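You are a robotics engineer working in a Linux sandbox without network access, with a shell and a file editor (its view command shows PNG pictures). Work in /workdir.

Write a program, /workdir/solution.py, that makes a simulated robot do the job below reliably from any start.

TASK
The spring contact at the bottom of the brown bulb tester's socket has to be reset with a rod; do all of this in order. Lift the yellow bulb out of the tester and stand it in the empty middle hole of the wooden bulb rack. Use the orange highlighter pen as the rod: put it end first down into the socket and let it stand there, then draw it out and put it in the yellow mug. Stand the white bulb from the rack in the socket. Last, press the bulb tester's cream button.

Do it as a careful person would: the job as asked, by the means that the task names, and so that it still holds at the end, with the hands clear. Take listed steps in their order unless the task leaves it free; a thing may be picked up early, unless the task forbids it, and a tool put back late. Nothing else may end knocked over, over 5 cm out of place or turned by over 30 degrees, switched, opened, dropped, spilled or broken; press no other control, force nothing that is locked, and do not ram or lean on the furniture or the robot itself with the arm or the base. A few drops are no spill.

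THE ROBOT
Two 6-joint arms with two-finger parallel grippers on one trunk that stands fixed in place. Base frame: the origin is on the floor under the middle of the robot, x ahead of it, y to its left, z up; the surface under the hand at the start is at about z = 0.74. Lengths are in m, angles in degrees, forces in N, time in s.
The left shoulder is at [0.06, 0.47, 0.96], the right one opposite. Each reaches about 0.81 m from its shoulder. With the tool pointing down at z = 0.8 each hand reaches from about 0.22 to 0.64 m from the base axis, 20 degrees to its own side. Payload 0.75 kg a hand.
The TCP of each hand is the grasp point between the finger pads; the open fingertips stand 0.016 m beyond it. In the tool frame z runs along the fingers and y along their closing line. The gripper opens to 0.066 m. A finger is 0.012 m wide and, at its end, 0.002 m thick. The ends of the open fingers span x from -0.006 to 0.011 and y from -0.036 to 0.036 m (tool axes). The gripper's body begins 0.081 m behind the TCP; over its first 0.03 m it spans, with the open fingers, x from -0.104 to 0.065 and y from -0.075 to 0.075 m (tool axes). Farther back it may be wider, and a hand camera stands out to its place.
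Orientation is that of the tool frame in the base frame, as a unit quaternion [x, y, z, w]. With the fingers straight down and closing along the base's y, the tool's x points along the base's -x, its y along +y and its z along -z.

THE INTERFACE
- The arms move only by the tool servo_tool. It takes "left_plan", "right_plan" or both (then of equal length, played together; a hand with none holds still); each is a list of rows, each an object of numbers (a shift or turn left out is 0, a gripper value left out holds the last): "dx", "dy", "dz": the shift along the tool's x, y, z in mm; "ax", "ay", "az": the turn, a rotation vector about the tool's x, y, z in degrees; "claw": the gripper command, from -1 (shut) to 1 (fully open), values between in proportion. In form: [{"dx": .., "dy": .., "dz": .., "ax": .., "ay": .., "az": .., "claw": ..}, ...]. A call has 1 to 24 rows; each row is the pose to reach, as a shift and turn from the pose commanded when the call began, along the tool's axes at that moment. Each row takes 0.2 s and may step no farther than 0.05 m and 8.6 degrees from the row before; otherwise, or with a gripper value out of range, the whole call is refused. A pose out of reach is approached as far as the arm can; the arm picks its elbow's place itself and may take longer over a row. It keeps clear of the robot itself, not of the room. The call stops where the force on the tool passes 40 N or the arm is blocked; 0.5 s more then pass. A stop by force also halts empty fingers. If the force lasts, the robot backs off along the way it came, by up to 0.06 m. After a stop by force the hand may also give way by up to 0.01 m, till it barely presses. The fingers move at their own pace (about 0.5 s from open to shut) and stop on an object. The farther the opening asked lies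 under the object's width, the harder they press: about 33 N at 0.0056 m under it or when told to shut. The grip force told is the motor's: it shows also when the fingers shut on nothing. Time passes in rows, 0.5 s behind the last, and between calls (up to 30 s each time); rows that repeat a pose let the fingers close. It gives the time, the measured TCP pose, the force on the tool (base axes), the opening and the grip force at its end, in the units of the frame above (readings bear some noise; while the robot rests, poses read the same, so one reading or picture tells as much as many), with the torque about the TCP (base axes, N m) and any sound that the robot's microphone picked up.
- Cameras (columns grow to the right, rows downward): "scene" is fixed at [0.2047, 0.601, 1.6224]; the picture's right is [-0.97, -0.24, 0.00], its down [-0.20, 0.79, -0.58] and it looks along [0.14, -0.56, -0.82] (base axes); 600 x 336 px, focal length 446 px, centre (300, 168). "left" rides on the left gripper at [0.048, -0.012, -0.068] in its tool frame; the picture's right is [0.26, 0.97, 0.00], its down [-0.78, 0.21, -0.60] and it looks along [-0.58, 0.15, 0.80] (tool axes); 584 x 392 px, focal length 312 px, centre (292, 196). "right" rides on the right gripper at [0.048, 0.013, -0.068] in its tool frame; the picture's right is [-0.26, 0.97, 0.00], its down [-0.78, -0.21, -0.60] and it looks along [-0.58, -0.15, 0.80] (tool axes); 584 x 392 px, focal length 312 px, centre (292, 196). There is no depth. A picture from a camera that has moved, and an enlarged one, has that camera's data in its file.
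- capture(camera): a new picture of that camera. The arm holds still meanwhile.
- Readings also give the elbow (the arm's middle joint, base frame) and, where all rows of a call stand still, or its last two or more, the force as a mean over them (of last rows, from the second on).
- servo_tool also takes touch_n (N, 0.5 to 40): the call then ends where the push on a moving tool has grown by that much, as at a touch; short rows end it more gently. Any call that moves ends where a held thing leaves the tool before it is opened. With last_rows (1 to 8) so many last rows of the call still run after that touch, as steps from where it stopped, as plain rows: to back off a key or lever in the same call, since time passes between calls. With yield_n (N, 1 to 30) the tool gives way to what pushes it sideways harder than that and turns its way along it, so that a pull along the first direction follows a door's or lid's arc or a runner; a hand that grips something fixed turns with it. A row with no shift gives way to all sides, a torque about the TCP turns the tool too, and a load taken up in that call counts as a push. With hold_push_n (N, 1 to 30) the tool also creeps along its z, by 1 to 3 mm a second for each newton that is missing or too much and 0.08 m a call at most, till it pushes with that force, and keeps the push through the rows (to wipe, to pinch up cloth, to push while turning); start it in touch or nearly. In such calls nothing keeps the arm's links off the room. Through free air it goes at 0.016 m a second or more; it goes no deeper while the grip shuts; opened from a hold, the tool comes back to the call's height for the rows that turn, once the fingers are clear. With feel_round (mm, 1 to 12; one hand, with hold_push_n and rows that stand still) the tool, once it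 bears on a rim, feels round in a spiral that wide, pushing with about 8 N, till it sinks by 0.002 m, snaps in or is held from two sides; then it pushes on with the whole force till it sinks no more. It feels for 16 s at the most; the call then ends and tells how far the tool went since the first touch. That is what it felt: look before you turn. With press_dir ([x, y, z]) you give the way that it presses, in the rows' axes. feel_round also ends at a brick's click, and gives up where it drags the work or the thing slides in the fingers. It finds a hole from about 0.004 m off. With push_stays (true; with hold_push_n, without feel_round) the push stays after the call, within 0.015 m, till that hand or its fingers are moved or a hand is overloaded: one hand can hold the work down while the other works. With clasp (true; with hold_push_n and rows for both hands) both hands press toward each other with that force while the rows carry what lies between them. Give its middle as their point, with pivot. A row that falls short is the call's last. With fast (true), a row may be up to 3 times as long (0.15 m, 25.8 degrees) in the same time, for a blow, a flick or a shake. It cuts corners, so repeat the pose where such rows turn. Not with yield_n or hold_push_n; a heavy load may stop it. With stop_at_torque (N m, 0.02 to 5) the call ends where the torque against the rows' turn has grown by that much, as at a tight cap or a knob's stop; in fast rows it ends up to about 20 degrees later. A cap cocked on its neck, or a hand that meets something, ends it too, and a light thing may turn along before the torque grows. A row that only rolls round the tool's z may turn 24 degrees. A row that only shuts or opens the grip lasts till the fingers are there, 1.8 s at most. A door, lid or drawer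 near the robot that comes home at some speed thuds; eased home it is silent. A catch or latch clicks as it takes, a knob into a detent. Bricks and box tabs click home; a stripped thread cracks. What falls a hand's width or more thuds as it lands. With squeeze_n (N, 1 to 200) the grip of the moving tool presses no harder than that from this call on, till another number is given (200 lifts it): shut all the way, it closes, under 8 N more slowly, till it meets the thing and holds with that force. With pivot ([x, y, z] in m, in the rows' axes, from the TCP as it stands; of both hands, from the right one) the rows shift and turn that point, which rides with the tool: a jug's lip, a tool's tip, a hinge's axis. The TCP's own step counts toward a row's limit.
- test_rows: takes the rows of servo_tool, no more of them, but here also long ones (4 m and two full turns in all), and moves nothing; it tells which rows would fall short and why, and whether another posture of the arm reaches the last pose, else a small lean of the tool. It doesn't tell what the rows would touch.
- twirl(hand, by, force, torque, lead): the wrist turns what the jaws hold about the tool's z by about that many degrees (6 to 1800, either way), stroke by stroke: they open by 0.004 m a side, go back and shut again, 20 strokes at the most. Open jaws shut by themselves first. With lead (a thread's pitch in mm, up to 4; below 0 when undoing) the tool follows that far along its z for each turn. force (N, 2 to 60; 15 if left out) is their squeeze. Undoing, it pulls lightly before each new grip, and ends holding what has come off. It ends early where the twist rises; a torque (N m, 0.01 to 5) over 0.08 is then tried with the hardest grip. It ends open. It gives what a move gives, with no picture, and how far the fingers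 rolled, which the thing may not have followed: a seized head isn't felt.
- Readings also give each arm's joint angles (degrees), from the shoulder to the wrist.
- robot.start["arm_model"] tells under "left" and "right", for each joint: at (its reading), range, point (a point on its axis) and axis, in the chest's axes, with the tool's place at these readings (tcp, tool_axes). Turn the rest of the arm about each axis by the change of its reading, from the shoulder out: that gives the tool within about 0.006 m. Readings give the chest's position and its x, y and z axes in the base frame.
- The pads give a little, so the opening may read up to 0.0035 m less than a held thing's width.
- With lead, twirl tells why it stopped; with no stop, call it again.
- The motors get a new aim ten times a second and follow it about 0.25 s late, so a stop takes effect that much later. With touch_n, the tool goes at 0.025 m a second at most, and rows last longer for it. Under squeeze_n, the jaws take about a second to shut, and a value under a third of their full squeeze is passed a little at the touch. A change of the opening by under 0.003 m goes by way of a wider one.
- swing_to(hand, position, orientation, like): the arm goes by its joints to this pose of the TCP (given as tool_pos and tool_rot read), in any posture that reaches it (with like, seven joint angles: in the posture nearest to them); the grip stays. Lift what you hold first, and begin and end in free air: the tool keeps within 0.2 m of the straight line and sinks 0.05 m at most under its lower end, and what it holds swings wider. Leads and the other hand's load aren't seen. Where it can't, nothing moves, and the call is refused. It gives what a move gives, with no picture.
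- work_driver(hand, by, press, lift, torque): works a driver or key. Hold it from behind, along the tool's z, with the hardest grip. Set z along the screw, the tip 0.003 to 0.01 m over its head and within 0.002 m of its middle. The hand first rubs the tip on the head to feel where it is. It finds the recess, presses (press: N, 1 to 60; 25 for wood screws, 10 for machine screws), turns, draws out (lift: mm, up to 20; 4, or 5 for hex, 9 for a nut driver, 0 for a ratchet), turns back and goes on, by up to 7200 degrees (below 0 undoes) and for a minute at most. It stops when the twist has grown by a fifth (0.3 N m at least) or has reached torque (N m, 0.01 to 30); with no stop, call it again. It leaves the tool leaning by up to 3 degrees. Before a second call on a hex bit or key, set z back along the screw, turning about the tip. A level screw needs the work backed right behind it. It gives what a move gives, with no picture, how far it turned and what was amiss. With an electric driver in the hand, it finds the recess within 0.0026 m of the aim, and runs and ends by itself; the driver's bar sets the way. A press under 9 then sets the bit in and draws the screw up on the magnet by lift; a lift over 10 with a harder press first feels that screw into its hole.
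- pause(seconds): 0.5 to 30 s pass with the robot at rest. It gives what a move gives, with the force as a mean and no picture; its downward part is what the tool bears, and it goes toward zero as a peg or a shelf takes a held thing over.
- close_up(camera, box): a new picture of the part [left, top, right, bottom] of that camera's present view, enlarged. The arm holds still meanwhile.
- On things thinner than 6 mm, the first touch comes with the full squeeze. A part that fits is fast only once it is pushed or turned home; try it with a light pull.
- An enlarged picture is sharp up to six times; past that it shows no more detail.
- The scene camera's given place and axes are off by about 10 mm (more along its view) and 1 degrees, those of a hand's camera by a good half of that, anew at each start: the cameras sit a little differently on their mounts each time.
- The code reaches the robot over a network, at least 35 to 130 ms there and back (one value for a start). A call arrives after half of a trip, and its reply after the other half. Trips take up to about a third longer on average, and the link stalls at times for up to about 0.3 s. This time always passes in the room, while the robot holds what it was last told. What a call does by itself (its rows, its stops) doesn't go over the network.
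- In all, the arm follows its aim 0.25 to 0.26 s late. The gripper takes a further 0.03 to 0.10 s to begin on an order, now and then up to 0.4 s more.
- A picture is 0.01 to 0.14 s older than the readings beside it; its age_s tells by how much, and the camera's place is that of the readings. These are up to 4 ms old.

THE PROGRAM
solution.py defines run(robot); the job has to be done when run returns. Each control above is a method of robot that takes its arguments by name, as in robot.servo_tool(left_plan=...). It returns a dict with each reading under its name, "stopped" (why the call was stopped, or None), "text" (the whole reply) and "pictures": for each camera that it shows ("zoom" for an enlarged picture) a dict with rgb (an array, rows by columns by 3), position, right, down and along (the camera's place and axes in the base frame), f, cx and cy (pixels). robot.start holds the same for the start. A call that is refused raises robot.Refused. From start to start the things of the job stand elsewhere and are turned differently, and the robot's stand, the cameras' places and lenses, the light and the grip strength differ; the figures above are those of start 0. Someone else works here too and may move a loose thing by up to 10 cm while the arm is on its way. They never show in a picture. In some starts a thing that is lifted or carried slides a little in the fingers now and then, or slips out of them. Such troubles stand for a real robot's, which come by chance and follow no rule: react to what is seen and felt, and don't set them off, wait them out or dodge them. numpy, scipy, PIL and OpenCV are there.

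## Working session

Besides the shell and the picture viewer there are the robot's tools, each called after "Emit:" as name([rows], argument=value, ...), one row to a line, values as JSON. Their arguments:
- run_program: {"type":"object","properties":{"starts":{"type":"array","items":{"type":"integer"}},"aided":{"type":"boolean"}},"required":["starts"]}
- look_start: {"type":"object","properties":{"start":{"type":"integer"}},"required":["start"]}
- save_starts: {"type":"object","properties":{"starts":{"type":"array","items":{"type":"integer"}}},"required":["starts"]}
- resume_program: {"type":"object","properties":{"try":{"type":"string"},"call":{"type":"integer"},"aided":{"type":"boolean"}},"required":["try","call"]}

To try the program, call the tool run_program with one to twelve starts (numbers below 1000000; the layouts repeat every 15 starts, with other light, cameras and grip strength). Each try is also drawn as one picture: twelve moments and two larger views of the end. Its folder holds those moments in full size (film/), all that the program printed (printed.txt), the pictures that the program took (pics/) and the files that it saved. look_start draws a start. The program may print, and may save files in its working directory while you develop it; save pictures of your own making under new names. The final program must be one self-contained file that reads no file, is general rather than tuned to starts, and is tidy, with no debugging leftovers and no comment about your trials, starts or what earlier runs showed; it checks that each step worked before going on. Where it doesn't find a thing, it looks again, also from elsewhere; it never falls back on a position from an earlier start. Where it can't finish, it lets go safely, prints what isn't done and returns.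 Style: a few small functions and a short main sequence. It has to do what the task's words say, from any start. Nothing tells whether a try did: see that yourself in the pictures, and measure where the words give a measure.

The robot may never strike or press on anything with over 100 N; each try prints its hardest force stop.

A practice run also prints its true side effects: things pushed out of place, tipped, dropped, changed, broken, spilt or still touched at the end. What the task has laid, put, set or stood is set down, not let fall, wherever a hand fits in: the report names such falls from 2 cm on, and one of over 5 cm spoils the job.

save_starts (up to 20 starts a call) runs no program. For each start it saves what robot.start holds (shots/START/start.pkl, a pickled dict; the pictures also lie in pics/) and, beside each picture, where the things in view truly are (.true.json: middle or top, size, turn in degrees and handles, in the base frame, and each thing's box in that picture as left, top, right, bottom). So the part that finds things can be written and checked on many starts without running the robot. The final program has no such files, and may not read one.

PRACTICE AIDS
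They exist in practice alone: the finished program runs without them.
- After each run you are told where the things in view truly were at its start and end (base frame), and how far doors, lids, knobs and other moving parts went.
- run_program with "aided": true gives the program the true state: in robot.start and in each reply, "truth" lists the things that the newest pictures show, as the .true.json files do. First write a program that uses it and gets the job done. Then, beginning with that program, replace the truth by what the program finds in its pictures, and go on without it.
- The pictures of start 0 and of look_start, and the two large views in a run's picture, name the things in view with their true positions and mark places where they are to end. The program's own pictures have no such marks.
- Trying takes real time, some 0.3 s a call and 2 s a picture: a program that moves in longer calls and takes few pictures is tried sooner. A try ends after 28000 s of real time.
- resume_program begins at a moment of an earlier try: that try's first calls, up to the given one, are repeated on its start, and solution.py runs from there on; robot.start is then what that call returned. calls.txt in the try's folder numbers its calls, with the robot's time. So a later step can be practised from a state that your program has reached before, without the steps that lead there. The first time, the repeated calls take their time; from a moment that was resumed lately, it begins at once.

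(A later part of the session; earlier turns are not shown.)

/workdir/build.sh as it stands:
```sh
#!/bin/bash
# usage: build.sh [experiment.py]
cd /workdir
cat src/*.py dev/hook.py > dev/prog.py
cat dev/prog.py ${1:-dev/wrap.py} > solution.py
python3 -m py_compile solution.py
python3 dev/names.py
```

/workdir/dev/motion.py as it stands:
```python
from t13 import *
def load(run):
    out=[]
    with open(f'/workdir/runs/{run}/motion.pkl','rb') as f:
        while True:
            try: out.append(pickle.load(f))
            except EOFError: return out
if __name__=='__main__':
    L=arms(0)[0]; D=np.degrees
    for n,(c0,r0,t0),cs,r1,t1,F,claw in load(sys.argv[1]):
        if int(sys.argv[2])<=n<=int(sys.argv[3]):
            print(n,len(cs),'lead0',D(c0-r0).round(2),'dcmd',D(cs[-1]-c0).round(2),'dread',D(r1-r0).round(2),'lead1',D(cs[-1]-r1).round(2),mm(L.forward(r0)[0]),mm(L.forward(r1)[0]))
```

```bash
cd /workdir && cat src/g_job.py dev/hook.py dev/wrap.py
```

```text
# ---------------------------------------------------------------- the work

class Bench:
    def __init__(self, robot):
        readings = dict(robot.start)
        self.left, self.right = Arm(robot, "left", readings), Arm(robot, "right", readings)
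        self.socket = Thing("socket", SOCKET, BROWN, 0.078, 0.023, 0.014, sides=((27, 22, 0.43), (-30, 22, 0.43)))
        self.cup = Thing("rack's middle hole", CUP, WOOD, 0.026, 0.016, 0.014, sides=((6, 26, 0.36), (-44, 24, 0.36)))
        self.mug = Thing("mug", MUG, YELLOW, 0.095, 0.085, 0.039, sides=((40, 28, 0.4), (-3, 28, 0.4)))
        self.button = Thing("button", BUTTON, BROWN, 0.056, 0.003, 0.011)
        self.pen = Thing("highlighter", PEN, ORANGE, 0.008, 0.061, 0.0085, hold=0.042, play=0.003)
        self.blue = Thing("blue bulb", BULB, BLUE, 0.088, 0.078, 0.03)
        self.yellow = Thing("yellow bulb", BULB, AMBER, 0.133, 0.078, 0.03, home=self.socket)
        self.white = Thing("white bulb", BULB, WOOD, 0.088, 0.078, 0.03, opposite=self.blue,
                           home=replace(self.cup, name="rack's end hole"))
        self.held = None

    # ---- seeing

    def survey(self):
        """Calibrate both arms from pictures of the bench, then find the things on it."""
        self.park(self.left)
        shots = []
        for arm in (self.right, self.left):
            for row in SURVEY[arm.side]:
                arm.travel(*pose_of(row))
                view = arm.look()
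                shots.append((arm, arm.joints(), view))
        calibrate((self.left, self.right), shots)
        self.seek(self.blue)
        self.seek(self.yellow, self.white, self.cup, self.button, self.mug)

    def seek(self, *things):
        """Look for things from one place after another."""
        self.park(self.left)
        missing = things
        for row in LOOKOUTS:
            self.right.travel(*pose_of(row))
            view = self.right.look()
            missing = [thing for thing in missing if not thing.find(self.right, view)]
            if not missing:
                break
        else:
            raise Failed(f"the {missing[0].name} is not to be seen")
        for thing in things:
            thing.hole = thing.home
            if thing.hole:
                thing.hole.origin = thing.foot() + thing.hole.depth * UP

    def watch(self, thing, hole, lean=15):
        """See from two sides how a thing stands against a hole, whose place is taken as given."""
        views, middle, hand = [], hole.origin + 0.045 * UP, []
        for side in hole.sides:
            self.right.travel(*watch_pose(self.right, middle, *side))
            views.append(self.right.look(middle, 0.17))
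            hand.append(self.left.pose()[0])
            seen = replace(hole)
            if not seen.spot(views[-1:], 0.025):
                return False
            views[-1].eye += hole.origin - seen.origin
        views[0].eye += hand[1] - hand[0]
        hole.sides = hole.sides[::-1]
        seen = thing.spot(views, 0.03, lean)
        note('watch', mm(thing.foot() - hole.origin), angle(thing.axis, UP), 'true', true_offset(thing, hole), self.left.read('wrist_force'))
        return seen

    # ---- moving

    def rise(self, arm):
        if arm.pose()[0][2] < HIGH - 0.02:
            arm.move(*above(arm, *arm.pose()), step=0.02)

    def park(self, arm):
        self.rise(arm)
        arm.travel(*pose_of(PARK[arm.side]))

    def go_over(self, arm, place, axes):
        self.park(self.right if arm is self.left else self.left)
        self.rise(arm)
        arm.travel(*above(arm, place, axes))

    def approach(self, arm, thing, axes):
        """Bring the open hand before a thing, guided by the hand's own camera."""
        away = axes @ [1.8 * thing.hold, 0, -0.08]
        self.go_over(arm, thing.handle(axes) + away, axes)
        for part in (1, 0.5):
            arm.move(thing.handle(axes) + part * away, axes, step=0.012)
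            if not thing.spot([arm.look()], 0.032 * part, 6):
                return False
        return True

    def note_hold(self, arm, thing):
        """Remember how a thing sits in the hand."""
        place, axes = arm.pose()
        self.held = (thing.origin - place) @ axes, thing.axis @ axes

    def carry(self, arm, thing, foot, axes, step=0.004, tries=1):
        """Bring the held thing's foot to a place."""
        for _ in range(tries):
            if not arm.holds(thing):
                break
            arm.move(foot - axes @ (self.held[0] - thing.depth * self.held[1]), axes, step)
            place, now = arm.pose()
            thing.origin, thing.axis = place + now @ self.held[0], now @ self.held[1]
            note('  carry', mm(thing.foot() - foot))
            if norm((thing.foot() - foot) * [1, 1, 0.25]) < 0.0011:
                break

    def release(self, arm, thing):
        arm.grip(thing.opening())
        place, axes = arm.pose()
        arm.move(place - 0.06 * axes[:, 2], axes)
        self.rise(arm)

    # ---- handling

    def others(self, *things):
        return [t for t in (self.yellow, self.white, self.blue, self.mug) if t not in things]

    def choose_grip(self, thing, hole):
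        """Tool axes for taking a thing so that it can be set into a hole, and their awkwardness."""
        seated, choices = replace(thing, origin=hole.foot() + thing.depth * UP, axis=UP), []
        tilts = range(54, 91, 6) if thing.lies() else range(36, 57, 4)
        for tilt, roll in product(tilts, [0] if thing is self.pen else (0, -60, 60)):
            there, setting = best_axes(self.left, seated, tool(0, tilt, roll), UP, self.others(thing, hole))
            for end in thing.ends():
                here, axes = best_axes(self.left, end, tool(0, tilt, roll), UP, self.others(thing))
                choices.append((here + there, end.shape, end.axis, axes, setting, (tilt, roll)))
        cost, thing.shape, thing.axis, axes, setting, tilt = min(choices, key=itemgetter(0))
        note('GRIP', thing.name, cost, tilt, axes[2, 1], np.degrees(self.left.inverse(thing.handle(axes), axes)).round(), np.degrees(self.left.inverse(seated.handle(setting), setting)).round())
        return cost, axes

    def take(self, arm, thing, axes):
        """Grip a thing and lift it clear. If its hole comes along, it is set back."""
        arm.grip(thing.opening())
        if not self.approach(arm, thing, axes):
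            return False
        for _ in range(3):
            arm.move(thing.handle(axes), axes)
            note('take miss', mm((arm.pose()[0] - thing.handle(axes)) @ axes), arm.read('wrist_force'))
            if norm(arm.pose()[0] - thing.handle(axes)) < 0.0025:
                break
        arm.grip(0, squeeze_n=200 if thing is self.pen else 20)
        self.note_hold(arm, thing)
        foot, hole = thing.foot(), thing.hole
        self.carry(arm, thing, foot + ((hole.depth + 0.012) * thing.axis if hole else 0.04 * UP), axes)
        if hole and arm.holds(thing) and not (self.watch(thing, hole) and thing.foot()[2] > hole.origin[2]):
            note('JAM')
            self.carry(arm, thing, foot, axes)
            return False
        return arm.holds(thing)

    def put(self, thing, hole):
        """Lower the held thing into a hole, going in only once it is seen to be lined up."""
        arm, seated = self.left, replace(thing, origin=hole.foot() + thing.depth * UP, axis=UP)
        _, axes = best_axes(arm, seated, np.eye(3), self.held[1], self.others(thing, hole))
        self.go_over(arm, hole.origin, axes)
        self.carry(arm, thing, hole.origin + 0.028 * UP, axes, step=0.012)
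        for _ in range(12):
            hidden = thing.origin[2] < hole.origin[2]
            if not (arm.holds(thing) and (hidden or self.watch(thing, hole))):
                return False
            if thing.stands_in(hole):
                return True
            self.note_hold(arm, thing)
            axes, offset = swing(axes @ self.held[1], UP) @ axes, thing.foot() - hole.origin
            if offset[2] > 0.014 or offset[2] > -0.004 and norm(flat(offset)) > thing.play:
                self.carry(arm, thing, hole.origin + 0.006 * UP, axes, tries=3)
                continue
            if offset[2] > -0.004:
                self.carry(arm, thing, hole.origin - 0.009 * UP, axes)
            if thing.foot()[2] < hole.origin[2] - 0.004:
                self.carry(arm, thing, hole.foot(), axes)
        return False

    def lay_down(self, arm, thing):
        """Lay the held thing on a clear part of the bench, in line with the left arm."""
        places = [np.array([x, y, TABLE + thing.radius]) for x in (0.27, 0.33) for y in (-0.02, 0.03, 0.08)]
        place = max(places, key=lambda p: min(norm(p - t.origin) for t in self.others(thing)))
        laid = replace(thing, origin=place, axis=unit(flat(place - self.left.shoulder)))
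        _, axes = min((best_axes(arm, end, np.eye(3), self.held[1], self.others(thing)) for end in laid.ends()),
                      key=itemgetter(0))
        self.go_over(arm, place, axes)
        self.carry(arm, thing, place - thing.depth * axes @ self.held[1], axes, step=0.008)

    def bring_in_reach(self, thing):
        """Move a thing that lies awkwardly, with whichever hand gets at it best."""
        choices = [(*best_axes(arm, end, tool(0, tilt), UP, self.others(thing)), arm, end)
                   for arm in (self.left, self.right) for tilt in range(50, 131, 10)
                   for end in thing.ends() + replace(thing, hold=0).ends()]
        cost, axes, arm, end = min(choices, key=itemgetter(0))
        note('RELAY', arm.side, cost, end.hold, axes[2])
        if cost == np.inf:
            raise Failed(f"neither hand can get at the {thing.name}")
        if self.take(arm, end, axes):
            self.lay_down(arm, end)
        self.release(arm, end)
        arm.grip(OPEN)

    def rests_in(self, thing, hole):
        """Whether a thing that has been let go is seen in a hole."""
        thing.hole, thing.origin, thing.axis = hole, hole.foot() + thing.depth * UP, UP
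        if hole is self.mug:
            self.right.travel(*watch_pose(self.right, hole.origin, 0, 40, 0.4))
            mouth = hole.origin + np.mgrid[-0.027:0.027:30j, -0.027:0.027:30j, 0:1].squeeze().T
            n = thing.patch.covers(self.right.look(), mouth).sum()
            note('in mug', n)
            there = n > 10
        else:
            there = self.watch(thing, hole, 30) and thing.stands_in(hole)
        thing.hole = hole if there else None
        note('RESTS', thing.name, hole.name, there)
        return there

    def fetch(self, thing, hole):
        """Get a thing into the left hand, starting over whenever it is moved away or slips."""
        for _ in range(8):
            if not thing.hole:
                self.seek(thing)
            cost, axes = self.choose_grip(thing, hole)
            if cost > 8 and thing.lies():
                self.bring_in_reach(thing)
            elif cost == np.inf:
                break
            elif self.take(self.left, thing, axes):
                thing.hole = None
                return
            else:
                self.release(self.left, thing)
                if thing.hole and not self.rests_in(thing, thing.hole):
                    self.seek(thing)
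        raise Failed(f"the {thing.name} cannot be picked up")

    def transfer(self, thing, hole):
        """Move a thing into a hole and see that it stays there."""
        for _ in range(6):
            if self.left.holds(thing):
                self.seek(hole)
            else:
                self.fetch(thing, hole)
            if self.put(thing, hole) or not self.left.holds(thing):
                self.release(self.left, thing)
                if self.rests_in(thing, hole):
                    return
        raise Failed(f"the {thing.name} does not stay in the {hole.name}")

    def press(self, button):
        """Push a button with the shut fingertips, a little farther each time, till it clicks."""
        arm = self.left
        for _ in range(3):
            axes = best_axes(arm, button, tool(0, 40), UP, self.others())[1]
            if self.approach(arm, button, axes):
                arm.grip(0)
                touch, arm.clicked = button.origin - TIP * axes[:, 2], False
                for height in (0.012, 0.005, 0, -0.003, -0.006, -0.009, -0.012, -0.016):
                    arm.move(touch + height * UP, axes, step=0.004)
                    note('press', height, mm(arm.pose()[0] - touch), arm.read('wrist_force'), arm.clicked)
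                    if arm.clicked:
                        break
                arm.move(touch + 0.03 * UP, axes)
                self.rise(arm)
                arm.grip(OPEN)
                if arm.clicked:
                    return
            self.seek(button)
        raise Failed("the button does not click")


def main(robot):
    bench = Bench(robot)
    robot.bench = bench
    steps = [("finding the things", bench.survey),
             ("standing the yellow bulb in the rack", bench.transfer, bench.yellow, bench.cup),
             ("standing the highlighter in the socket", bench.transfer, bench.pen, bench.socket),
             ("putting the highlighter in the mug", bench.transfer, bench.pen, bench.mug),
             ("standing the white bulb in the socket", bench.transfer, bench.white, bench.socket),
             ("pressing the button", bench.press, bench.button)]
    for number, (_, step, *things) in enumerate(steps):
        try:
            step(*things)
        except (Failed, robot.Refused) as trouble:
            print(f"Not done, as {trouble}:", "; ".join(name for name, *_ in steps[number:]))
            return
    bench.park(bench.right)
    bench.park(bench.left)


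# development-only helpers, prepended to the program by build.sh
import pickle as _pk, os as _os, time as _time
np.set_printoptions(precision=4, suppress=True, linewidth=200)
_LOG = [None, None]
def note(*a):
    if _LOG[0] is None: _LOG[0] = open('log.txt', 'w') if _os.path.exists('.link') else __import__('sys').stdout
    print(f'[{_LOG[1].n}]' if _LOG[1] else '', *[round(float(x), 4) if isinstance(x, (float, np.floating)) else x for x in a], file=_LOG[0], flush=True)
def mm(v): return (np.asarray(v) * 1000).round(1)
class Spy:
    def __init__(s, r): s.r = r; s.start = r.start; s.Refused = r.Refused; s.n = 0; s.T = {}; s.upd(r.start); _LOG[1] = s
    def upd(s, x):
        for t in x.get('truth', []):
            o = s.T.get(t['name']); s.T[t['name']] = t
            if o and t['name'] in ('highlighter', 'mug', 'bulb rack', 'bulb tester', 'battery tray') and norm(np.subtract(o['centre'], t['centre'])) > .004 and abs(o['centre'][2] - t['centre'][2]) < .003 and t['foot_top_z'][0] < .745: note('MOVED', t['name'], o['centre'], t['centre'], o['yaw'], t['yaw'])
        w = x.get('left_grip_width')
        if w is not None:
            if abs(w - s.__dict__.get('w', w)) > .002: note('  width', w)
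            s.w = w
    def __getattr__(s, k):
        def f(**kw):
            if s.__dict__.get('bench'): save_state(s.bench, s.n)
            t0 = _time.time(); x = getattr(s.r, k)(**kw); s.n += 1; s.upd(x)
            with open('wall.txt', 'a') as w: print(s.n, k, round(t0 % 1e5, 2), round(_time.time() - t0, 2), x.get('t'), file=w)
            if x.get('stopped'): note('STOPPED', x['stopped'])
            for l in x['text'].split('\n'):
                if k in ('servo_tool', 'pause', 'swing_to') and not l.startswith(('t:', 'left_', 'right_', 'chest', 'left joints', 'right joints', 'stop')): note('TEXT', l)
            return x
        return f
def keep(name, obj):
    def strip(o):
        if isinstance(o, View): return dict(rgb=o.rgb, f=o.f, cx=o.centre[0] + .5, cy=o.centre[1] + .5, eye=o.eye, axes=o.axes)
        if isinstance(o, (list, tuple)): return [strip(k) for k in o]
        if isinstance(o, dict): return {k: strip(v) for k, v in o.items()}
        return o
    _os.makedirs('kept', exist_ok=True)
    _pk.dump(strip(obj), open(f'kept/{_LOG[1].n:03d}_{name}.pkl', 'wb'))
def restore(o):
    if isinstance(o, str) and o.endswith('.pkl'): o = _pk.load(open(o, 'rb'))
    if isinstance(o, dict): return View(o, o['eye'], o['axes']) if 'eye' in o else {k: restore(v) for k, v in o.items()}
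    return [restore(k) for k in o] if isinstance(o, list) else o
def draw(view, *things, scale=1):
    im = cv2.resize(view.rgb, None, fx=scale, fy=scale, interpolation=cv2.INTER_CUBIC)
    for shape, foot, axis in things:
        for u, v in (view.project(shape.outline(foot, axis, view.eye)[0]) + .5) * scale:
            if 0 <= u < im.shape[1] and 0 <= v < im.shape[0]: im[int(v), int(u)] = (0, 255, 0)
    return im
def show(name, view, *things):
    if _LOG[1] is None: return
    _os.makedirs('shown', exist_ok=True)
    cv2.imwrite(f'shown/{_LOG[1].n:03d}_{name}.png', draw(view, *things)[..., ::-1])
TN = {'yellow bulb': 'yellow light bulb', 'white bulb': 'white light bulb', 'blue bulb': 'blue light bulb', 'highlighter': 'highlighter', 'socket': 'bulb tester socket', "rack's middle hole": 'bulb rack middle cup', 'mug': 'mug', 'button': 'bulb tester test button'}
def true_pose(name, T=None):
    t = (T or _LOG[1].T).get(TN.get(name))
    if t is None: return None
    if 'bulb' in name: return np.array(t['centre']) + .024 * UP, UP
    if name == 'highlighter': return np.array(t['centre']), heading(t['yaw'])
    if name == 'socket': return np.array(t['top']) + .024 * UP, UP
    if name == 'mug': return np.array(t['centre']) - .019 * heading(t['yaw']) + .048 * UP, UP
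    if name == 'button': return np.array(t['handles'][0]), UP
    return np.array(t['top']) + .016 * UP, UP
def true_offset(thing, hole):
    t = _LOG[1].T.get(TN[thing.name]); h = true_pose(hole.name)
    return t and h and (mm(t['centre'] - h[0] - UP * (.054 if 'bulb' in thing.name else .061)).tolist(), t.get('tilt'))
def spotted(thing, views, origin, axis, fit, reach, lean):
    if _LOG[1] is None: return
    note('  spot', thing.name, len(views), mm(origin - thing.origin), round(angle(axis, thing.axis), 1), round(fit, 2))
    tag = thing.name.split()[0].replace("'s", "")
    _LOG.append(0)
    keep(f'{len(_LOG):03d}_spot_' + tag, dict(views=views, name=thing.name, shape=(thing.shape.side, thing.shape.rims), cut=thing.hole and thing.hole.depth - thing.depth, prior=(thing.origin, thing.axis), got=(origin, axis, fit), reach=reach, lean=lean, T=dict(_LOG[1].T)))
    for k, v in enumerate(views[:2]): show(f'{tag}{k}', v, (thing.shape, origin, axis))
_send = Arm.send
def _logged_send(self, poses, claw=None, **o):
    b = self.inverse(*self.aim), self.inverse(*self.reading()), self.readings['t']
    r = _send(self, poses, claw, **o)
    if self.side == 'left':
        with open('motion.pkl', 'ab') as f: _pk.dump((_LOG[1].n, b, [self.inverse(*p) for p in poses], self.inverse(*self.reading()), self.readings['t'], self.read('wrist_force'), claw), f)
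    return r
Arm.send = _logged_send
def load_calibration(b):
    s = _os.getcwd().split('start')[1]
    for a, c in zip((b.left, b.right), _pk.load(open(f'/workdir/dev/calib/{s}.pkl', 'rb'))): a.zero, a.mount = c
    return int(s)
def save_state(b, n):
    _os.makedirs('state', exist_ok=True)
    arms = [{k: getattr(a, k) for k in ('zero', 'mount', 'aim', 'way', 'lead')} for a in (b.left, b.right)]
    names = {id(t): k for k, t in vars(b).items()}
    things = {k: (t.origin, t.axis, names.get(id(t.hole)) if t.hole else None, t.shape.side, t.shape.rims) for k, t in vars(b).items() if isinstance(t, Thing)}
    _pk.dump((arms, things, b.held), open(f'state/{n}.pkl', 'wb'))
def resumed(robot, run, n):
    now = robot.start
    robot = Spy(robot); robot.start = _pk.load(open(f"/workdir/shots/{run.split('start')[1]}/start.pkl", 'rb')) if not _os.path.exists(f'/workdir/runs/{run}/start.pkl') else _pk.load(open(f'/workdir/runs/{run}/start.pkl', 'rb'))
    robot.n = n; b = Bench(robot); b.left.readings.update(now)
    if _os.path.exists(f'/workdir/runs/{run}/state/{n}.pkl'):
        arms, things, b.held = _pk.load(open(f'/workdir/runs/{run}/state/{n}.pkl', 'rb'))
        for a, d in zip((b.left, b.right), arms): vars(a).update(d)
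        for k, (o, a, h, side, rims) in things.items():
            t = getattr(b, k); t.origin, t.axis, t.hole = o, a, h and getattr(b, h); t.shape = copy(t.shape); t.shape.side, t.shape.rims = side, rims
    else: load_calibration(b)
    return robot, b
def found_one(thing, view, near, guess, origin, axis, fit):
    if _LOG[1] is None: print('found', thing.name, guess, mm(origin - guess), round(fit, 2)); return
    o = near.meet(near.project(origin), guess[2]); t = true_pose(thing.name)
    note('  find', thing.name, o, 'from guess', mm(o - guess), 'dz', mm(origin - o)[2], round(fit, 2), t and mm(o - t[0]))
    tag = thing.name.split()[0].replace("'s", ""); _LOG.append(0)
    keep(f'{len(_LOG):03d}_find_' + tag, dict(views=[view, near], name=thing.name, guess=guess, got=(origin, axis, fit)))
    show(f'find_{tag}_{len(_LOG)}', near, (thing.shape, origin, axis))
_look = Arm.look
def _kept_look(self, at=None, span=0.16):
    v = _look(self, at, span)
    if at is None and self.side == 'right' and _LOG[1] and _LOG[1].n > 52: keep('whole', [v, dict(_LOG[1].T)])
    return v
Arm.look = _kept_look
def run(robot):
    _pk.dump(dict(robot.start), open('start.pkl', 'wb'))
    try: main(Spy(robot))
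    except Exception as e:
        note(__import__('traceback').format_exc()); print('CRASH', repr(e))
```

```bash
cd /workdir && ./lg 013_start3 0 2000 "TEXT|spot (socket|rack|mug)" | head -220
```

```text
[52] calibration 1237 0.296 [0.4 -0.4 -0.2 -0.3 -0.2 -0.1 0.4 0.9] [1.317 0.134 -0.252 -1.763 0.876 -0.412] [1.475 0.311 -0.422 -2.395 -1.949 1.294] [
[58] find blue bulb [0.505 -0.121 0.828]  [-6. 2.3 0.] dz 1.2 0.44 [5.1 4. -0.]
[64] find yellow bulb [0.680 0.156 0.873]  [-5.1 -4.5 0.] dz -0.7 0.51 [0.8 6.1 0.]
[66] find white bulb [0.503 0.030 0.828]  [4.8 1.3 0.] dz 4.0 0.47 [3.7 5.3 -0.]
[68] find rack's middle hole [0.503 -0.045 0.766]  [1.8 0.4 0.] dz 0.6 0.62 [3.8 4.4 0.]
[70] find button [0.621 0.116 0.796]  [-25.4 -30. 0.] dz -0.3 0.88 [1.6 6. 0.]
[75] find mug [0.485 0.262 0.835]  [-6.4 -71.1 0.] dz 4.6 0.15 [249.4 -1.1 -0.]
[77] find mug [0.234 0.270 0.835]  [-4.1 52.1 0.] dz 3.0 0.65 [-1.7 6.2 -0.]
[77] GRIP yellow bulb 5.853 (44, 60) 0.601 [-26. 62. 44. -5. 30. 67.] [-54. 65. 48. 34. 30. 11.]
[83] spot yellow bulb 1 [-0.5 1.4 -0.9] 0.4 0.51
[86] spot yellow bulb 1 [-0.3 0.8 1.1] 0.6 0.51
[87] take miss [1.9 0.6 -0.7] [-24.4 12.6 1.]
[88] width 0.063
[89] carry [-2.3 0.5 -13.8]
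[95] spot yellow bulb 2 [5.8 -2.7 5.8] 3.6 0.49
[95] watch [-1.7 -2.4 4.3] 3.888 true ([1, -1, 4], 2) [6.6 -3.1 -6.2]
[99] carry [2.5 -4.7 8.8]
[105] spot yellow bulb 2 [2.7 -1.9 -5.3] 3.1 0.41
[105] watch [1.3 -5.1 31.6] 2.257 true ([3, -5, 32], 2) [1.4 -2.2 2.8]
[106] carry [1.9 0.6 1.3]
[107] carry [0.1 0.2 -1.3]
[113] spot yellow bulb 2 [-1.8 -0.3 0.4] 1.2 0.43
[113] watch [-0.2 0.7 5.1] 1.328 true ([-1, 1, 5], 1) [6.9 -10.3 -4.]
[114] carry [0.9 0.2 3.3]
[115] carry [0.6 1.3 0.3]
[121] spot yellow bulb 2 [-0. -1.6 -1.] 0.5 0.38
[121] watch [0.6 0.4 -16.6] 0.724 true ([0, 0, -16], 0) [-3.2 3.4 6.3]
[122] width 0.065
[130] spot yellow bulb 2 [0.4 0.1 2.4] 0.5 0.46
[130] watch [-0.3 0.3 -13.6] 0.525 true ([1, 1, -16], 0) [5.6 -9.6 -3.3]
[130] RESTS yellow bulb rack's middle hole True
[139] find pen [0.322 -0.082 0.748]  [-2. 0.9 0.] dz -19.4 0.39 [-1. 1.9 0.]
[139] find pen [0.327 -0.082 0.748]  [3. 0.5 0.] dz 3.2 0.69 [4. 1.5 0.]
[139] GRIP pen 6.125 (90, 0) 0.283 [-66. 64. 53. -10. 48. 118.] [-19. 66. 63. -138. 47. 148.]
[140] width 0.040
[145] spot pen 1 [0.6 1. -1.] 0.5 0.67
[148] spot pen 1 [-0.1 0.1 -0.6] 0.5 0.71
[149] take miss [1.5 -1.7 0.3] [-0.1 3.8 6.5]
[150] width 0.015
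[151] carry [-2. -0.3 -3.3]
[156] carry [2.1 1.4 0.4]
[162] spot pen 2 [-2.2 -2.6 -5.] 1.4 0.51
[162] watch [0.5 -2.5 23.4] 1.474 true ([0, 0, 23], 91) [-6.8 1.3 4.2]
[163] carry [1.5 -1.3 6.4]
[164] carry [-0.1 -0.9 -0.6]
[170] spot pen 2 [-1.1 1.3 -3.8] 0.4 0.55
[170] watch [-1. 0.8 1.6] 0.315 true ([-2, 1, 1], 90) [0.2 -1.1 4.2]
[171] carry [-0.5 1.1 2.2]
[172] carry [1.6 0.9 0.9]
[178] spot pen 2 [0. -0.5 3.5] 0.5 0.4
[178] watch [1.3 -0. -18.5] 0.397 true ([1, 1, -22], 90) [-8.3 3. 5.]
[179] width 0.040
[187] spot pen 2 [1.5 -0.5 0.2] 0.5 0.58
[187] watch [1.3 0. -22.8] 0.521 true ([1, 0, -24], 90) [2.7 -0.8 -7.9]
[187] RESTS pen socket True
[187] GRIP pen 2.767 (48, 0) 0.005 [-25. 60. 45. -17. 29. 23.] [-18. 24. 123. -48. 67. 147.]
[193] spot pen 1 [0.6 -0.9 -0.3] 1.5 0.64
[196] spot pen 1 [0.1 0.4 -0.4] 1.9 0.7
[197] take miss [0.7 -0.6 0.1] [-23.4 11.7 -0.2]
[198] width 0.015
[199] carry [-4. -0.2 -11.6]
[205] spot pen 2 [2.2 -0.2 7.6] 2.5 0.56
[205] watch [-0.2 -0.2 7.6] 0.699 true ([0, -1, 7], 90) [6.7 -3.3 -5.4]
[209] carry [3.8 -0.6 1.5]
[215] spot pen 2 [-5.1 1.5 -4.7] 0.6 0.58
[215] watch [-1.5 1.5 24.8] 0.935 true ([-2.9, 4.1, 25], 89) [-0.7 0.9 3.3]
[216] carry [3.1 1.3 2.]
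[217] carry [-0.1 -1.3 0.2]
[218] carry [1.1 -0.8 4.1]
[224] spot pen 2 [0.5 1.3 0.8] 0.6 0.58
[224] watch [2. -0.1 10.9] 1.269 true ([1.1, 1.1, 12], 89) [2.9 -0.4 -6.7]
[225] carry [0.5 -0.4 0.9]
[226] carry [-1.3 -1. -0.1]
[227] width 0.040
[232] in mug 238
[232] RESTS pen mug True
[232] GRIP white bulb 3.546 (48, 0) -0.0 [-36. 57. 66. -62. 34. 89.] [-24. 61. 48. -21. 25. 27.]
[233] width 0.065
[238] spot white bulb 1 [-3.8 2.3 1.8] 0.8 0.49
[241] spot white bulb 1 [0.4 -0.3 -1.] 1.0 0.54
[242] take miss [1.3 -1.1 -0.] [-14.1 11.5 4.6]
[243] width 0.058
[244] carry [-3.2 0.1 -7.]
[250] spot white bulb 2 [6.9 -4.4 5.8] 1.4 0.43
[250] watch [0.7 -2.7 11.6] 1.203 true None [3. -3.8 -6.3]
[255] carry [0.1 -0.8 1.1]
[261] spot white bulb 2 [1.7 -0.4 -3.7] 1.9 0.4
[261] watch [4.2 -1.7 25.4] 1.829 true ([2, -1, 24], 2) [-2.7 1.2 2.8]
[262] carry [0.4 -3.1 2.9]
[263] carry [-1.1 0.2 -1.]
[264] carry [-0. 0.2 -0.4]
[270] spot white bulb 2 [1.5 1. 0.3] 0.1 0.36
[270] watch [1.4 1. 5.9] 0.219 true ([1, 1, 5], 0) [-0.7 0.3 2.8]
[271] carry [-0.3 2. -2.9]
[272] carry [-0.1 0.7 -2.5]
[278] spot white bulb 2 [-0.7 -0.5 0.3] 0.4 0.47
[278] watch [-0.5 -0.2 3.8] 0.380 true ([-1, 0, 4], 0) [17.6 -10.7 -4.]
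[279] carry [-0.9 -0.1 1.9]
[280] carry [-0.3 -0.6 -0.8]
[286] spot white bulb 2 [-0.1 -0.6 0.3] 0.2 0.3
[286] watch [-0.2 -1.2 -23.6] 0.203 true ([0, -1, -24], 0) [-6.6 5.3 4.6]
[287] width 0.065
[295] spot white bulb 2 [0.8 -0.9 0.8] 4.0 0.38
[295] watch [1.7 4.5 -22.] 3.988 true ([0, -1, -24], 0) [4.7 -2.8 -5.6]
[295] RESTS white bulb socket True
[300] spot button 1 [0.4 0.4 -1.5] 1.0 0.87
[303] spot button 1 [0. 0.2 -0.5] 0.4 0.84
[304] width 0.0
[305] press 0.012 [0.3 -0.8 12.3] [-18.4 13.7 4.7] False
[306] press 0.005 [1.4 0.1 6.7] [4.1 -2. 5.2] False
[307] press 0 [1.5 -0.1 3.4] [2.2 -2.2 6.6] True
[310] width 0.065
```

```bash
cd /workdir && cat dev/e5.py dev/t29.py dev/recal.py dev/mock.py dev/t14.py; ls runs/013_start14 | head -30
```

```text
def run(robot):
    robot = Spy(robot); b = Bench(robot); L, R = b.left, b.right; s = load_calibration(b)
    for t in (b.yellow, b.white, b.blue, b.socket, b.cup, b.mug): t.origin, t.axis = true_pose(t.name)
    def st(tag): note(tag, round(L.readings['t'], 1), mm(L.pose()[0] - P), np.degrees(L.inverse(*L.aim) - L.inverse(*L.reading())).round(2))
    b.park(R)
    P, A = np.array([.68, .15, .95]), tool(-27, 48)
    L.travel(P + .03 * UP, A); L.move(P, A, .004); st('N arrive')
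    for k in (.5, .5, 1, 4): L.wait(k); st('N wait')
    for k in range(3): R.send([R.aim] * 8); st('N right')
    for k in range(6): L.send([L.aim]); st('N zero1')
    L.wait(2); st('N wait')
    for k in range(5): L.send([L.aim] * 10); st('N zero10')
    L.wait(2); st('N wait')
    for k in range(8): L.send([(L.aim[0] - .002 * UP, L.aim[1])]); L.wait(1); P = P - .002 * UP; st('N down2')
    def pen(tag): t = robot.T['highlighter']; note('P', tag, t['centre'], t['tilt'], L.read('grip_width'))
    for hold in (.042, .02):
        b.pen.hold = hold; b.seek(b.pen); _, axes = b.choose_grip(b.pen, b.socket)
        b.take(L, b.pen, axes); note('P held', mm(b.held[0])); L.look(); pen('up')
        for k in range(3): L.wait(6); pen('wait')
        L.look(); p = L.pose()[0]; L.move(p - .036 * UP, axes); b.release(L, b.pen)
from motion import *
np.set_printoptions(precision=1,suppress=True,floatmode='fixed',sign=' ')
L=arms(0)[0]; D=np.degrees; M=load(sys.argv[1])
for (n,(c0,r0,t0),cs,r1,t1,F,claw),nx in zip(M,M[1:]):
    if int(sys.argv[2])<=n<=int(sys.argv[3]):
        s=f"{n} {len(cs)} cmd{D(cs[-1]-c0)[:5]} got{D(r1-r0)[:5]} lead{D(cs[-1]-r1)[:5]}"
        if nx[0]>n+1: s+=f" creep{D(nx[1][1]-r1)[:5]}"
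        print(s.replace('  ',' ').replace('0.','.'))
# offline calibration from a run's survey pictures -> dev/calib/<start>.pkl
from t13 import *
import json,os
from PIL import Image
def picture(f):
    d=json.load(open(f[:-4]+'.json')); d={k:(np.array(v) if isinstance(v,list) else v) for k,v in d.items()}; d['rgb']=np.array(Image.open(f).convert('RGB')); return d
def shots_of(run,s):
    L,R=arms(s); shots=[]
    for f in sorted(glob.glob(f'/workdir/runs/{run}/pics/*.png'))[3:19]:
        p=picture(f); a=L if 'left' in f else R
        A=turn(turn_vector(camera_axes(p)@a.mount[1].T))
        shots.append((a,a.inverse(p['position']-A@a.mount[0],A),View(p,None,None)))
    return L,R,shots
if __name__=='__main__':
  os.makedirs('/workdir/dev/calib',exist_ok=True)
  for run in sys.argv[1:]:
    s=int(run.split('start')[1]); L,R,shots=shots_of(run,s)
    for a,j,v in shots: v.eye,v.axes=a.camera(j)
    calibrate((L,R),shots); pickle.dump([(a.zero,a.mount) for a in (L,R)],open(f'/workdir/dev/calib/{s}.pkl','wb'))
# control-flow dry run: kinematic robot, faked vision, random failures
from t13 import *
import prog, os, random, traceback; os.chdir('/workdir'); sys.path.insert(0,'/workdir')
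from truthlist import truth
prog.Arm.send=prog._send; prog.note=lambda *a:None; prog.calibrate=lambda *a:0.3; prog.true_offset=lambda *a:None
class Mock:
    class Refused(Exception): pass
    def __init__(s,n):
        s.start=pickle.load(open(f'shots/{n}/start.pkl','rb')); s.r=dict(s.start); s.r['text']=''; s.n=0; s.T={**truth(0),**truth(n)}; s.last=None; s.low=9
    def servo_tool(s,left_plan=None,right_plan=None,**o):
        side='left' if left_plan else 'right'; rows=left_plan or right_plan; s.n+=1; assert 1<=len(rows)<=24
        P=np.array(s.r[side+'_tool_pos']); A=Rotation.from_quat(s.r[side+'_tool_rot']).as_matrix(); prev=np.zeros(6)
        for r in rows:
            v=np.array([r.get(k,0) for k in('dx','dy','dz','ax','ay','az')]); assert np.isfinite(v).all()
            assert norm(v[:3]-prev[:3])<50 and np.degrees(norm(turn_vector(turn(np.radians(v[3:]))@turn(np.radians(prev[3:])).T)))<8.6; prev=v
        s.r[side+'_tool_pos']=P+A@v[:3]/1000; s.r[side+'_tool_rot']=Rotation.from_matrix(A@turn(np.radians(v[3:]))).as_quat()
        if 'claw' in r:
            w=(r['claw']+1)*.033
            if w==0 and s.last.name!='button' and random.random()>P_FAIL: w=2*s.last.radius-.003
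            s.r[side+'_grip_width']=w; s.r[side+'_grasp_force']=20*(r['claw']==-1)
        elif s.r[side+'_grasp_force'] and random.random()<P_FAIL/4: s.r[side+'_grip_width']=0
        s.r['text']='heard: click' if s.r['left_grip_width']==0 and s.r['left_tool_pos'][2]<.805 and random.random()>P_FAIL else ''
        return s.r
    def pause(s,seconds): s.n+=1; return s.r
    def capture(s,camera): s.n+=1; return s.r
    def close_up(s,camera,box): s.n+=1; return {'pictures':{'zoom':s.r['pictures'][camera]}}
def spot(t,views,reach,lean=0):
    if not t.sides: R.last=t
    return random.random()>P_FAIL
def find(t,arm,view):
    if random.random()<P_FAIL*3: return False
    t.origin,t.axis=true_pose(t.name,R.T)
    if P_FAIL and t.name in('highlighter','mug'): t.origin=t.origin+heading(random.random()*360)*.08*random.random()
    if t.name=='highlighter' and random.random()<.5: t.origin,t.axis=np.array([.3,.03,.748]),heading(-60)
    return True
prog.Thing.spot,prog.Thing.find=spot,find
prog.Patch.covers=lambda s,v,p: np.ones(100)*(random.random()>P_FAIL)
for k in range(int(sys.argv[1])):
    random.seed(k); P_FAIL=(0,.05,.15,.3)[k%4]; R=Mock([0,1,2,3,4,5,6,8,9,10,11,13,14][k%13])
    try: getattr(prog,'main',None)(R)
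    except Exception: print(traceback.format_exc()[-500:]); break
    print(k,P_FAIL,R.n)
from t13 import *
import os; os.chdir('/workdir'); sys.path.insert(0,'/workdir')
from truthlist import truth
for s in (0,1,2,3,4,5,6,8,9,10,11,12,13,14):
    r=Rb(); r.start=pickle.load(open(f'/workdir/shots/{s}/start.pkl','rb')); b=Bench(r); T={**truth(0),**truth(s)}
    for t in (b.yellow, b.white, b.blue, b.pen, b.socket, b.cup, b.mug, b.button): t.origin, t.axis = true_pose(t.name,T)
    if s in (0,5): b.choose_grip(b.yellow,b.cup)
    b.yellow.origin=b.cup.foot()+.078*UP
    if s in (0,5): b.choose_grip(b.white,b.socket)
    print(s,end=''); b.choose_grip(b.pen,b.socket)
    if s in (0,3,4,8): b.pen.origin,b.pen.axis=b.socket.foot()+.061*UP,UP; b.choose_grip(b.pen,b.mug)
calls.txt
film
film.png
kept
log.txt
motion.pkl
pics
printed.txt
shown
solution.py
start.pkl
state
wall.txt
```

View /workdir/start0/pics/000_scene.png

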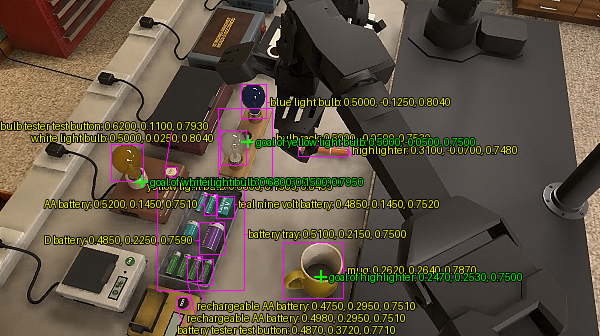

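```bash
cd /workdir && grep -h calibration runs/*/log.txt | sed -E 's/ +/ /g; s/([0-9]\.[0-9])[0-9]+/\1/g' ; grep -l calibration runs/*/log.txt | tr '\n' ' '; ls runs/013_start14/pics | head -44 | tr '\n' ' '; cat dev/t13.py dev/sheet.py dev/motion.py
```

```text
[49] calibration 685 0.3 [-0.6 -0.0 1.0 0.3] [-0.2 -0.0 -0.1 1.2 -2.8 -3.4] [-0.7 -0.1 -0.1 2.8 -2.1 2.7] [ 6.2 -0.1 -14.3] [-4.2 -4.2 5.7]
[49] calibration 723 0.3 [-0.3 -0.0 6.5 0.2] [-0.0 -0.0 0.0 -1.2 -2.9 3.4] [-0.8 -0.2 -0.1 2.8 -2.1 2.6] [ 5.1 -0.9 -12.0] [-5.2 -3.0 6.5]
[49] calibration 1078 0.3 [ 0.4 -0.1 -0.4 0.1] [ 0.0 -0.1 0.2 -0.5 0.0 0.4] [-0.0 0.0 -0.0 0.1 0.9 -3.8] [0.2 3.1 4.5] [-1.8 -4.0 3.8]
[49] calibration 966 0.3 [ 0.2 -0.9 -0.0 0.8] [ 0.1 0.1 -0.1 0.4 -1.3 -0.8] [-0.4 -0.0 -0.0 1.8 -2.0 3.5] [-6.6 4.0 5.2] [-2.6 -5.0 2.4]
[49] calibration 826 0.4 [ 0.1 0.3 -0.3 -0.2] [ 0.3 -0.0 0.2 -0.6 0.6 0.6] [ 0.4 0.0 0.2 -0.2 -1.6 1.0] [ 1.4 -6.8 -0.8 ] [-9.3 -1.6 6.8]
[49] calibration 1010 0.4 [-0.2 -0.6 0.9 -0.0] [ 0.9 -0.1 -0.1 -1.7 0.7 -0.5] [ 1.2 0.0 -0.1 -2.3 -1.9 1.4] [-0.5 2.7 0.2] [-2.8 4.6 6.4]
[52] calibration 1260 0.3 [ 0.4 -0.8 -0.3 0.8 -0.5 -0.4 1. 0.4] [ 0.1 0.0 -0.2 0.4 -1.1 -0.7 ] [-0.2 -0.0 -0.3 1.8 -1.9 3.3] [-6.5 4.0 5.1 ] [-2.7 -4.9 1.8]
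[52] calibration 1111 0.4 [-0.4 -0.1 0.9 0.2 0.1 -0.1 0.2 -0.3] [-0.2 0.0 -0.0 2.5 -3.5 0.6] [-0.9 -0.3 -0.2 3.3 -0.0 2.0] [ 3.6 -0.2 5.7] [-4.1 6.9 7.4 ]
[52] calibration 1139 0.4 [-0.5 0.1 0.7 -0.1 0.4 -0.1 -0.2 0.1] [ 0.2 0.0 -0.2 -0.3 0.6 1.7 ] [-0.7 -0.1 -0.0 2.7 -0.1 -1.3] [-3.6 -1.2 2.0] [-4.5 -0.0 5.6]
[52] calibration 905 0.6 [-0.3 0.1 0.4 0.1 -0.3 0.1 0.2 -0.3] [-0.3 0.0 -0.0 5.2 1.7 2.6] [-0.3 -0.1 0.2 -0.8 2.6 -1.4] [ 2.1 -3.3 -1.8] [1.3 0.7 3.2]
[52] calibration 1193 0.3 [ 0.3 -0.3 -0. -0.1 -0.3 -0.3 0.5 0.8] [ 0.7 0.0 -0.1 -1.8 0.9 -0.4] [ 0.8 0.3 -0.0 -2.4 -2.1 1.3] [-0.2 2.6 -0.2] [-5.2 3.2 5.2]
[52] calibration 973 0.3 [ 0.1 -1. -0. 0.6 -0.2 -0.6 0. 0.5] [-0.1 0.1 -0.1 1.5 -0.3 -4.6] [ 0.7 0.0 0.1 -1.5 -2.6 0.9] [-0.9 3.4 3.5] [-3.3 -2.6 8.9]
[52] calibration 1313 0.3 [-0.1 -1.2 0.3 0.7 -0.4 -0.4 0.4 0.5] [ 0.2 -0.0 -0.3 0.5 -1.0 -0.7 ] [-0.3 -0.1 -0.2 1.8 -2.1 3.2] [-6.7 3.9 5.4] [-2.7 -4.9 1.6]
[52] calibration 948 0.5 [-0.7 0.1 0.7 0.2 -0.6 0.1 0.4 -0.4] [-0.7 -0.0 -0.0 5.3 1.8 2.6] [-0.2 -0.1 0.2 -0.8 2.5 -1.4 ] [ 1.9 -3.4 -1.6] [1.2 0.7 3.4]
[52] calibration 1237 0.2 [ 0.4 -0.4 -0.2 -0.3 -0.2 -0.1 0.4 0.9] [ 1.3 0.1 -0.2 -1.7 0.8 -0.4] [ 1.4 0.3 -0.4 -2.3 -1.9 1.2] [-0.2 2.6 -0.4] [-5.1 3.0 5.1]
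[52] calibration 1103 0.3 [-0.3 -1.5 0.7 0.2 -0.1 -0.6 0. 0.5] [-0.0 0.1 -0.1 1.7 -0.1 -4.6] [ 0.6 0.0 0.0 -1.5 -2.7 0.8] [-0.7 3.3 3.7] [-3.3 -2.6 8.9 ]
runs/006_start5/log.txt runs/007_start5/log.txt runs/008_start0/log.txt runs/008_start1/log.txt runs/008_start2/log.txt runs/008_start3/log.txt runs/012_start1/log.txt runs/012_start10/log.txt runs/012_start13/log.txt runs/012_start14/log.txt runs/012_start3/log.txt runs/012_start8/log.txt runs/013_start1/log.txt runs/013_start14/log.txt runs/013_start3/log.txt runs/013_start8/log.txt 000_left.json 000_left.png 000_right.json 000_right.png 000_scene.json 000_scene.png 005_right.json 005_right.png 008_right.json 008_right.png 012_right.json 012_right.png 015_right.json 015_right.png 019_right.json 019_right.png 022_right.json 022_right.png 026_right.json 026_right.png 030_right.json 030_right.png 033_right.json 033_right.png 037_left.json 037_left.png 040_left.json 040_left.png 044_left.json 044_left.png 048_left.json 048_left.png 051_left.json 051_left.png 055_left.json 055_left.png 058_left.json 058_left.png 062_left.json 062_left.png 067_right.json 067_right.png 069_zoom.json 069_zoom.png import sys,glob,pickle,time; sys.path.insert(0,'/workdir/dev')
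from prog import *
class Rb: pass
def arms(s):
    r=Rb(); r.start=pickle.load(open(f'/workdir/shots/{s}/start.pkl','rb')); rd=dict(r.start)
    return Arm(r,'left',rd),Arm(r,'right',rd)
if __name__=='__main__':
  for A in arms(0):
    print(A.links,np.degrees(A.joints()),A.read('joint angles'),A.pose()[0]-A.reading()[0])
    for p in SURVEY[A.side]:
        j=A.inverse(np.array(p[:3]),tool(*p[3:])); print(np.degrees(j).round(),A.room(j).round())
  K=sorted(glob.glob('/workdir/runs/006_start5/kept/*'))
  def get(n): return [restore(k) for k in K if k.endswith('_'+n+'.pkl')]
  for v,S in get('grasp'):
    t=time.time(); o,a,fit=locate([v],BULB,S+.078*UP,lean=6); print(mm(o-S),a,fit,time.time()-t)
  vs=[x[0] for x in get('lifted')]
  for v in vs:
    o,a,fit=locate([v],SOCKET,S+.024*UP); print(mm(o-S),fit); v.eye=v.eye+S+.024*UP-o
  o,a,fit=locate(vs,BULB,S+.115*UP,lean=12); print(mm(o-.078*a-S),a,fit)
import sys,glob
from PIL import Image, ImageDraw
def sheet(ims,out,cols=3,scale=1.0,labels=None):
    ims=[Image.open(i) if isinstance(i,str) else Image.fromarray(i) for i in ims]
    w=int(max(i.size[0] for i in ims)*scale);h=int(max(i.size[1] for i in ims)*scale)
    W=Image.new('RGB',(cols*w,((len(ims)+cols-1)//cols)*h))
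    for k,im in enumerate(ims):
        im=im.resize((int(im.size[0]*scale),int(im.size[1]*scale)),Image.LANCZOS).convert('RGB')
        if labels: ImageDraw.Draw(im).text((4,4),str(labels[k]),fill=(0,255,0))
        W.paste(im,((k%cols)*w,(k//cols)*h))
    W.save(out)
if __name__=='__main__':
    fs=sys.argv[3:]
    sheet(fs,'/workdir/view/a.png',int(sys.argv[1]),float(sys.argv[2]),[f.split('/')[-1] for f in fs])
from t13 import *
def load(run):
    out=[]
    with open(f'/workdir/runs/{run}/motion.pkl','rb') as f:
        while True:
            try: out.append(pickle.load(f))
            except EOFError: return out
if __name__=='__main__':
    L=arms(0)[0]; D=np.degrees
    for n,(c0,r0,t0),cs,r1,t1,F,claw in load(sys.argv[1]):
        if int(sys.argv[2])<=n<=int(sys.argv[3]):
            print(n,len(cs),'lead0',D(c0-r0).round(2),'dcmd',D(cs[-1]-c0).round(2),'dread',D(r1-r0).round(2),'lead1',D(cs[-1]-r1).round(2),mm(L.forward(r0)[0]),mm(L.forward(r1)[0]))
```

```bash
cd /workdir && ./lg 013_start14 0 140 "TEXT|spot (socket|rack|mug)" | head -60
```

```text
[52] calibration 948 0.507 [-0.7 0.1 0.7 0.2 -0.6 0.1 0.4 -0.4] [-0.786 -0.069 -0.086 5.362 1.865 2.617] [-0.209 -0.137 0.221 -0.830 2.534 -1.492] [1.
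[58] find blue bulb [0.494 -0.128 0.828]  [-5.5 1.8 0.] dz 0.9 0.42 [-5.5 -3.2 -0.]
[64] find yellow bulb [0.676 0.145 0.873]  [-4.2 -3.8 0.] dz -0.7 0.52 [-3.4 -4.9 0.]
[66] find white bulb [0.496 0.022 0.828]  [3. 0.3 0.] dz 3.5 0.52 [-3.5 -2.4 -0.]
[68] find rack's middle hole [0.495 -0.052 0.766]  [1.6 0.2 0.] dz 0.0 0.63 [-4.4 -2.8 0.]
[70] find button [0.616 0.105 0.796]  [-26.5 -29.2 0.] dz -1.2 0.87 [-3.5 -4.2 0.]
[72] find mug [0.268 0.191 0.835]  [-14.1 44.9 0.] dz -5.5 0.24 [-0.8 -3.1 -0.]
[77] find mug [0.491 0.277 0.835]  [1. -36.8 0.] dz 2.8 0.18 [221.3 82.7 -0.]
[79] find mug [0.267 0.192 0.835]  [-1.2 44.9 0.] dz -1.9 0.65 [-2.3 -3. -0.]
[79] GRIP yellow bulb 5.899 (44, 60) 0.601 [-28. 62. 44. -3. 30. 65.] [-55. 65. 47. 35. 31. 10.]
[85] spot yellow bulb 1 [2.9 19.3 3.8] 1.2 0.51
[88] spot yellow bulb 1 [-1.1 1.2 0.3] 0.6 0.59
[89] take miss [1.3 -0.5 1.1] [-26.3 11.6 0.4]
[90] width 0.062
[91] carry [-1.7 1.8 -13.9]
[97] spot yellow bulb 2 [-0.5 -21.1 4.5] 1.6 0.45
[97] watch [-0.3 -1.8 6.8] 2.554 true ([1, 0, 5], 1) [11.8 -5.9 -5.3]
[101] carry [-1.9 1. -0.4]
[107] spot yellow bulb 2 [-7.1 -13.8 -8.] 0.6 0.39
[107] watch [-8.2 -13. 19.6] 0.413 true ([-8, -13, 19], 1) [-1.6 1.2 3.]
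[108] carry [0.4 -1.4 -0.2]
[109] carry [0.3 1.2 -1.2]
[110] carry [1.1 0.9 0.9]
[116] spot yellow bulb 2 [0.3 -2.7 4.9] 2.0 0.43
[116] watch [3.9 -0.8 11.8] 1.85 true ([3, -1, 12], 0) [1.6 -3.1 -5.5]
[117] carry [1.6 -1.2 2.6]
[118] carry [-0.8 1.4 -3.8]
[119] carry [1.2 -0.8 3.5]
[125] spot yellow bulb 2 [0.4 -1.4 3.5] 0.4 0.43
[125] watch [1.5 -2.7 12.9] 0.480 true ([2, -2, 13], 1) [3. -4.2 -4.]
[126] carry [-0.7 0.7 -0.3]
[132] spot yellow bulb 2 [-1. 0.7 -2.6] 0.3 0.44
[132] watch [-2. 1.1 3.] 0.589 true ([-1, 2, 2], 1) [1.2 -1.5 3.2]
[133] carry [-0.2 0.1 1.4]
[139] spot yellow bulb 2 [1.4 -1. -0.] 0.4 0.44
[139] watch [1.7 -0.9 7.4] 0.315 true ([2, 0, 7], 1) [-9.5 12.4 1.7]
[140] carry [0.8 1.4 -1.5]
```

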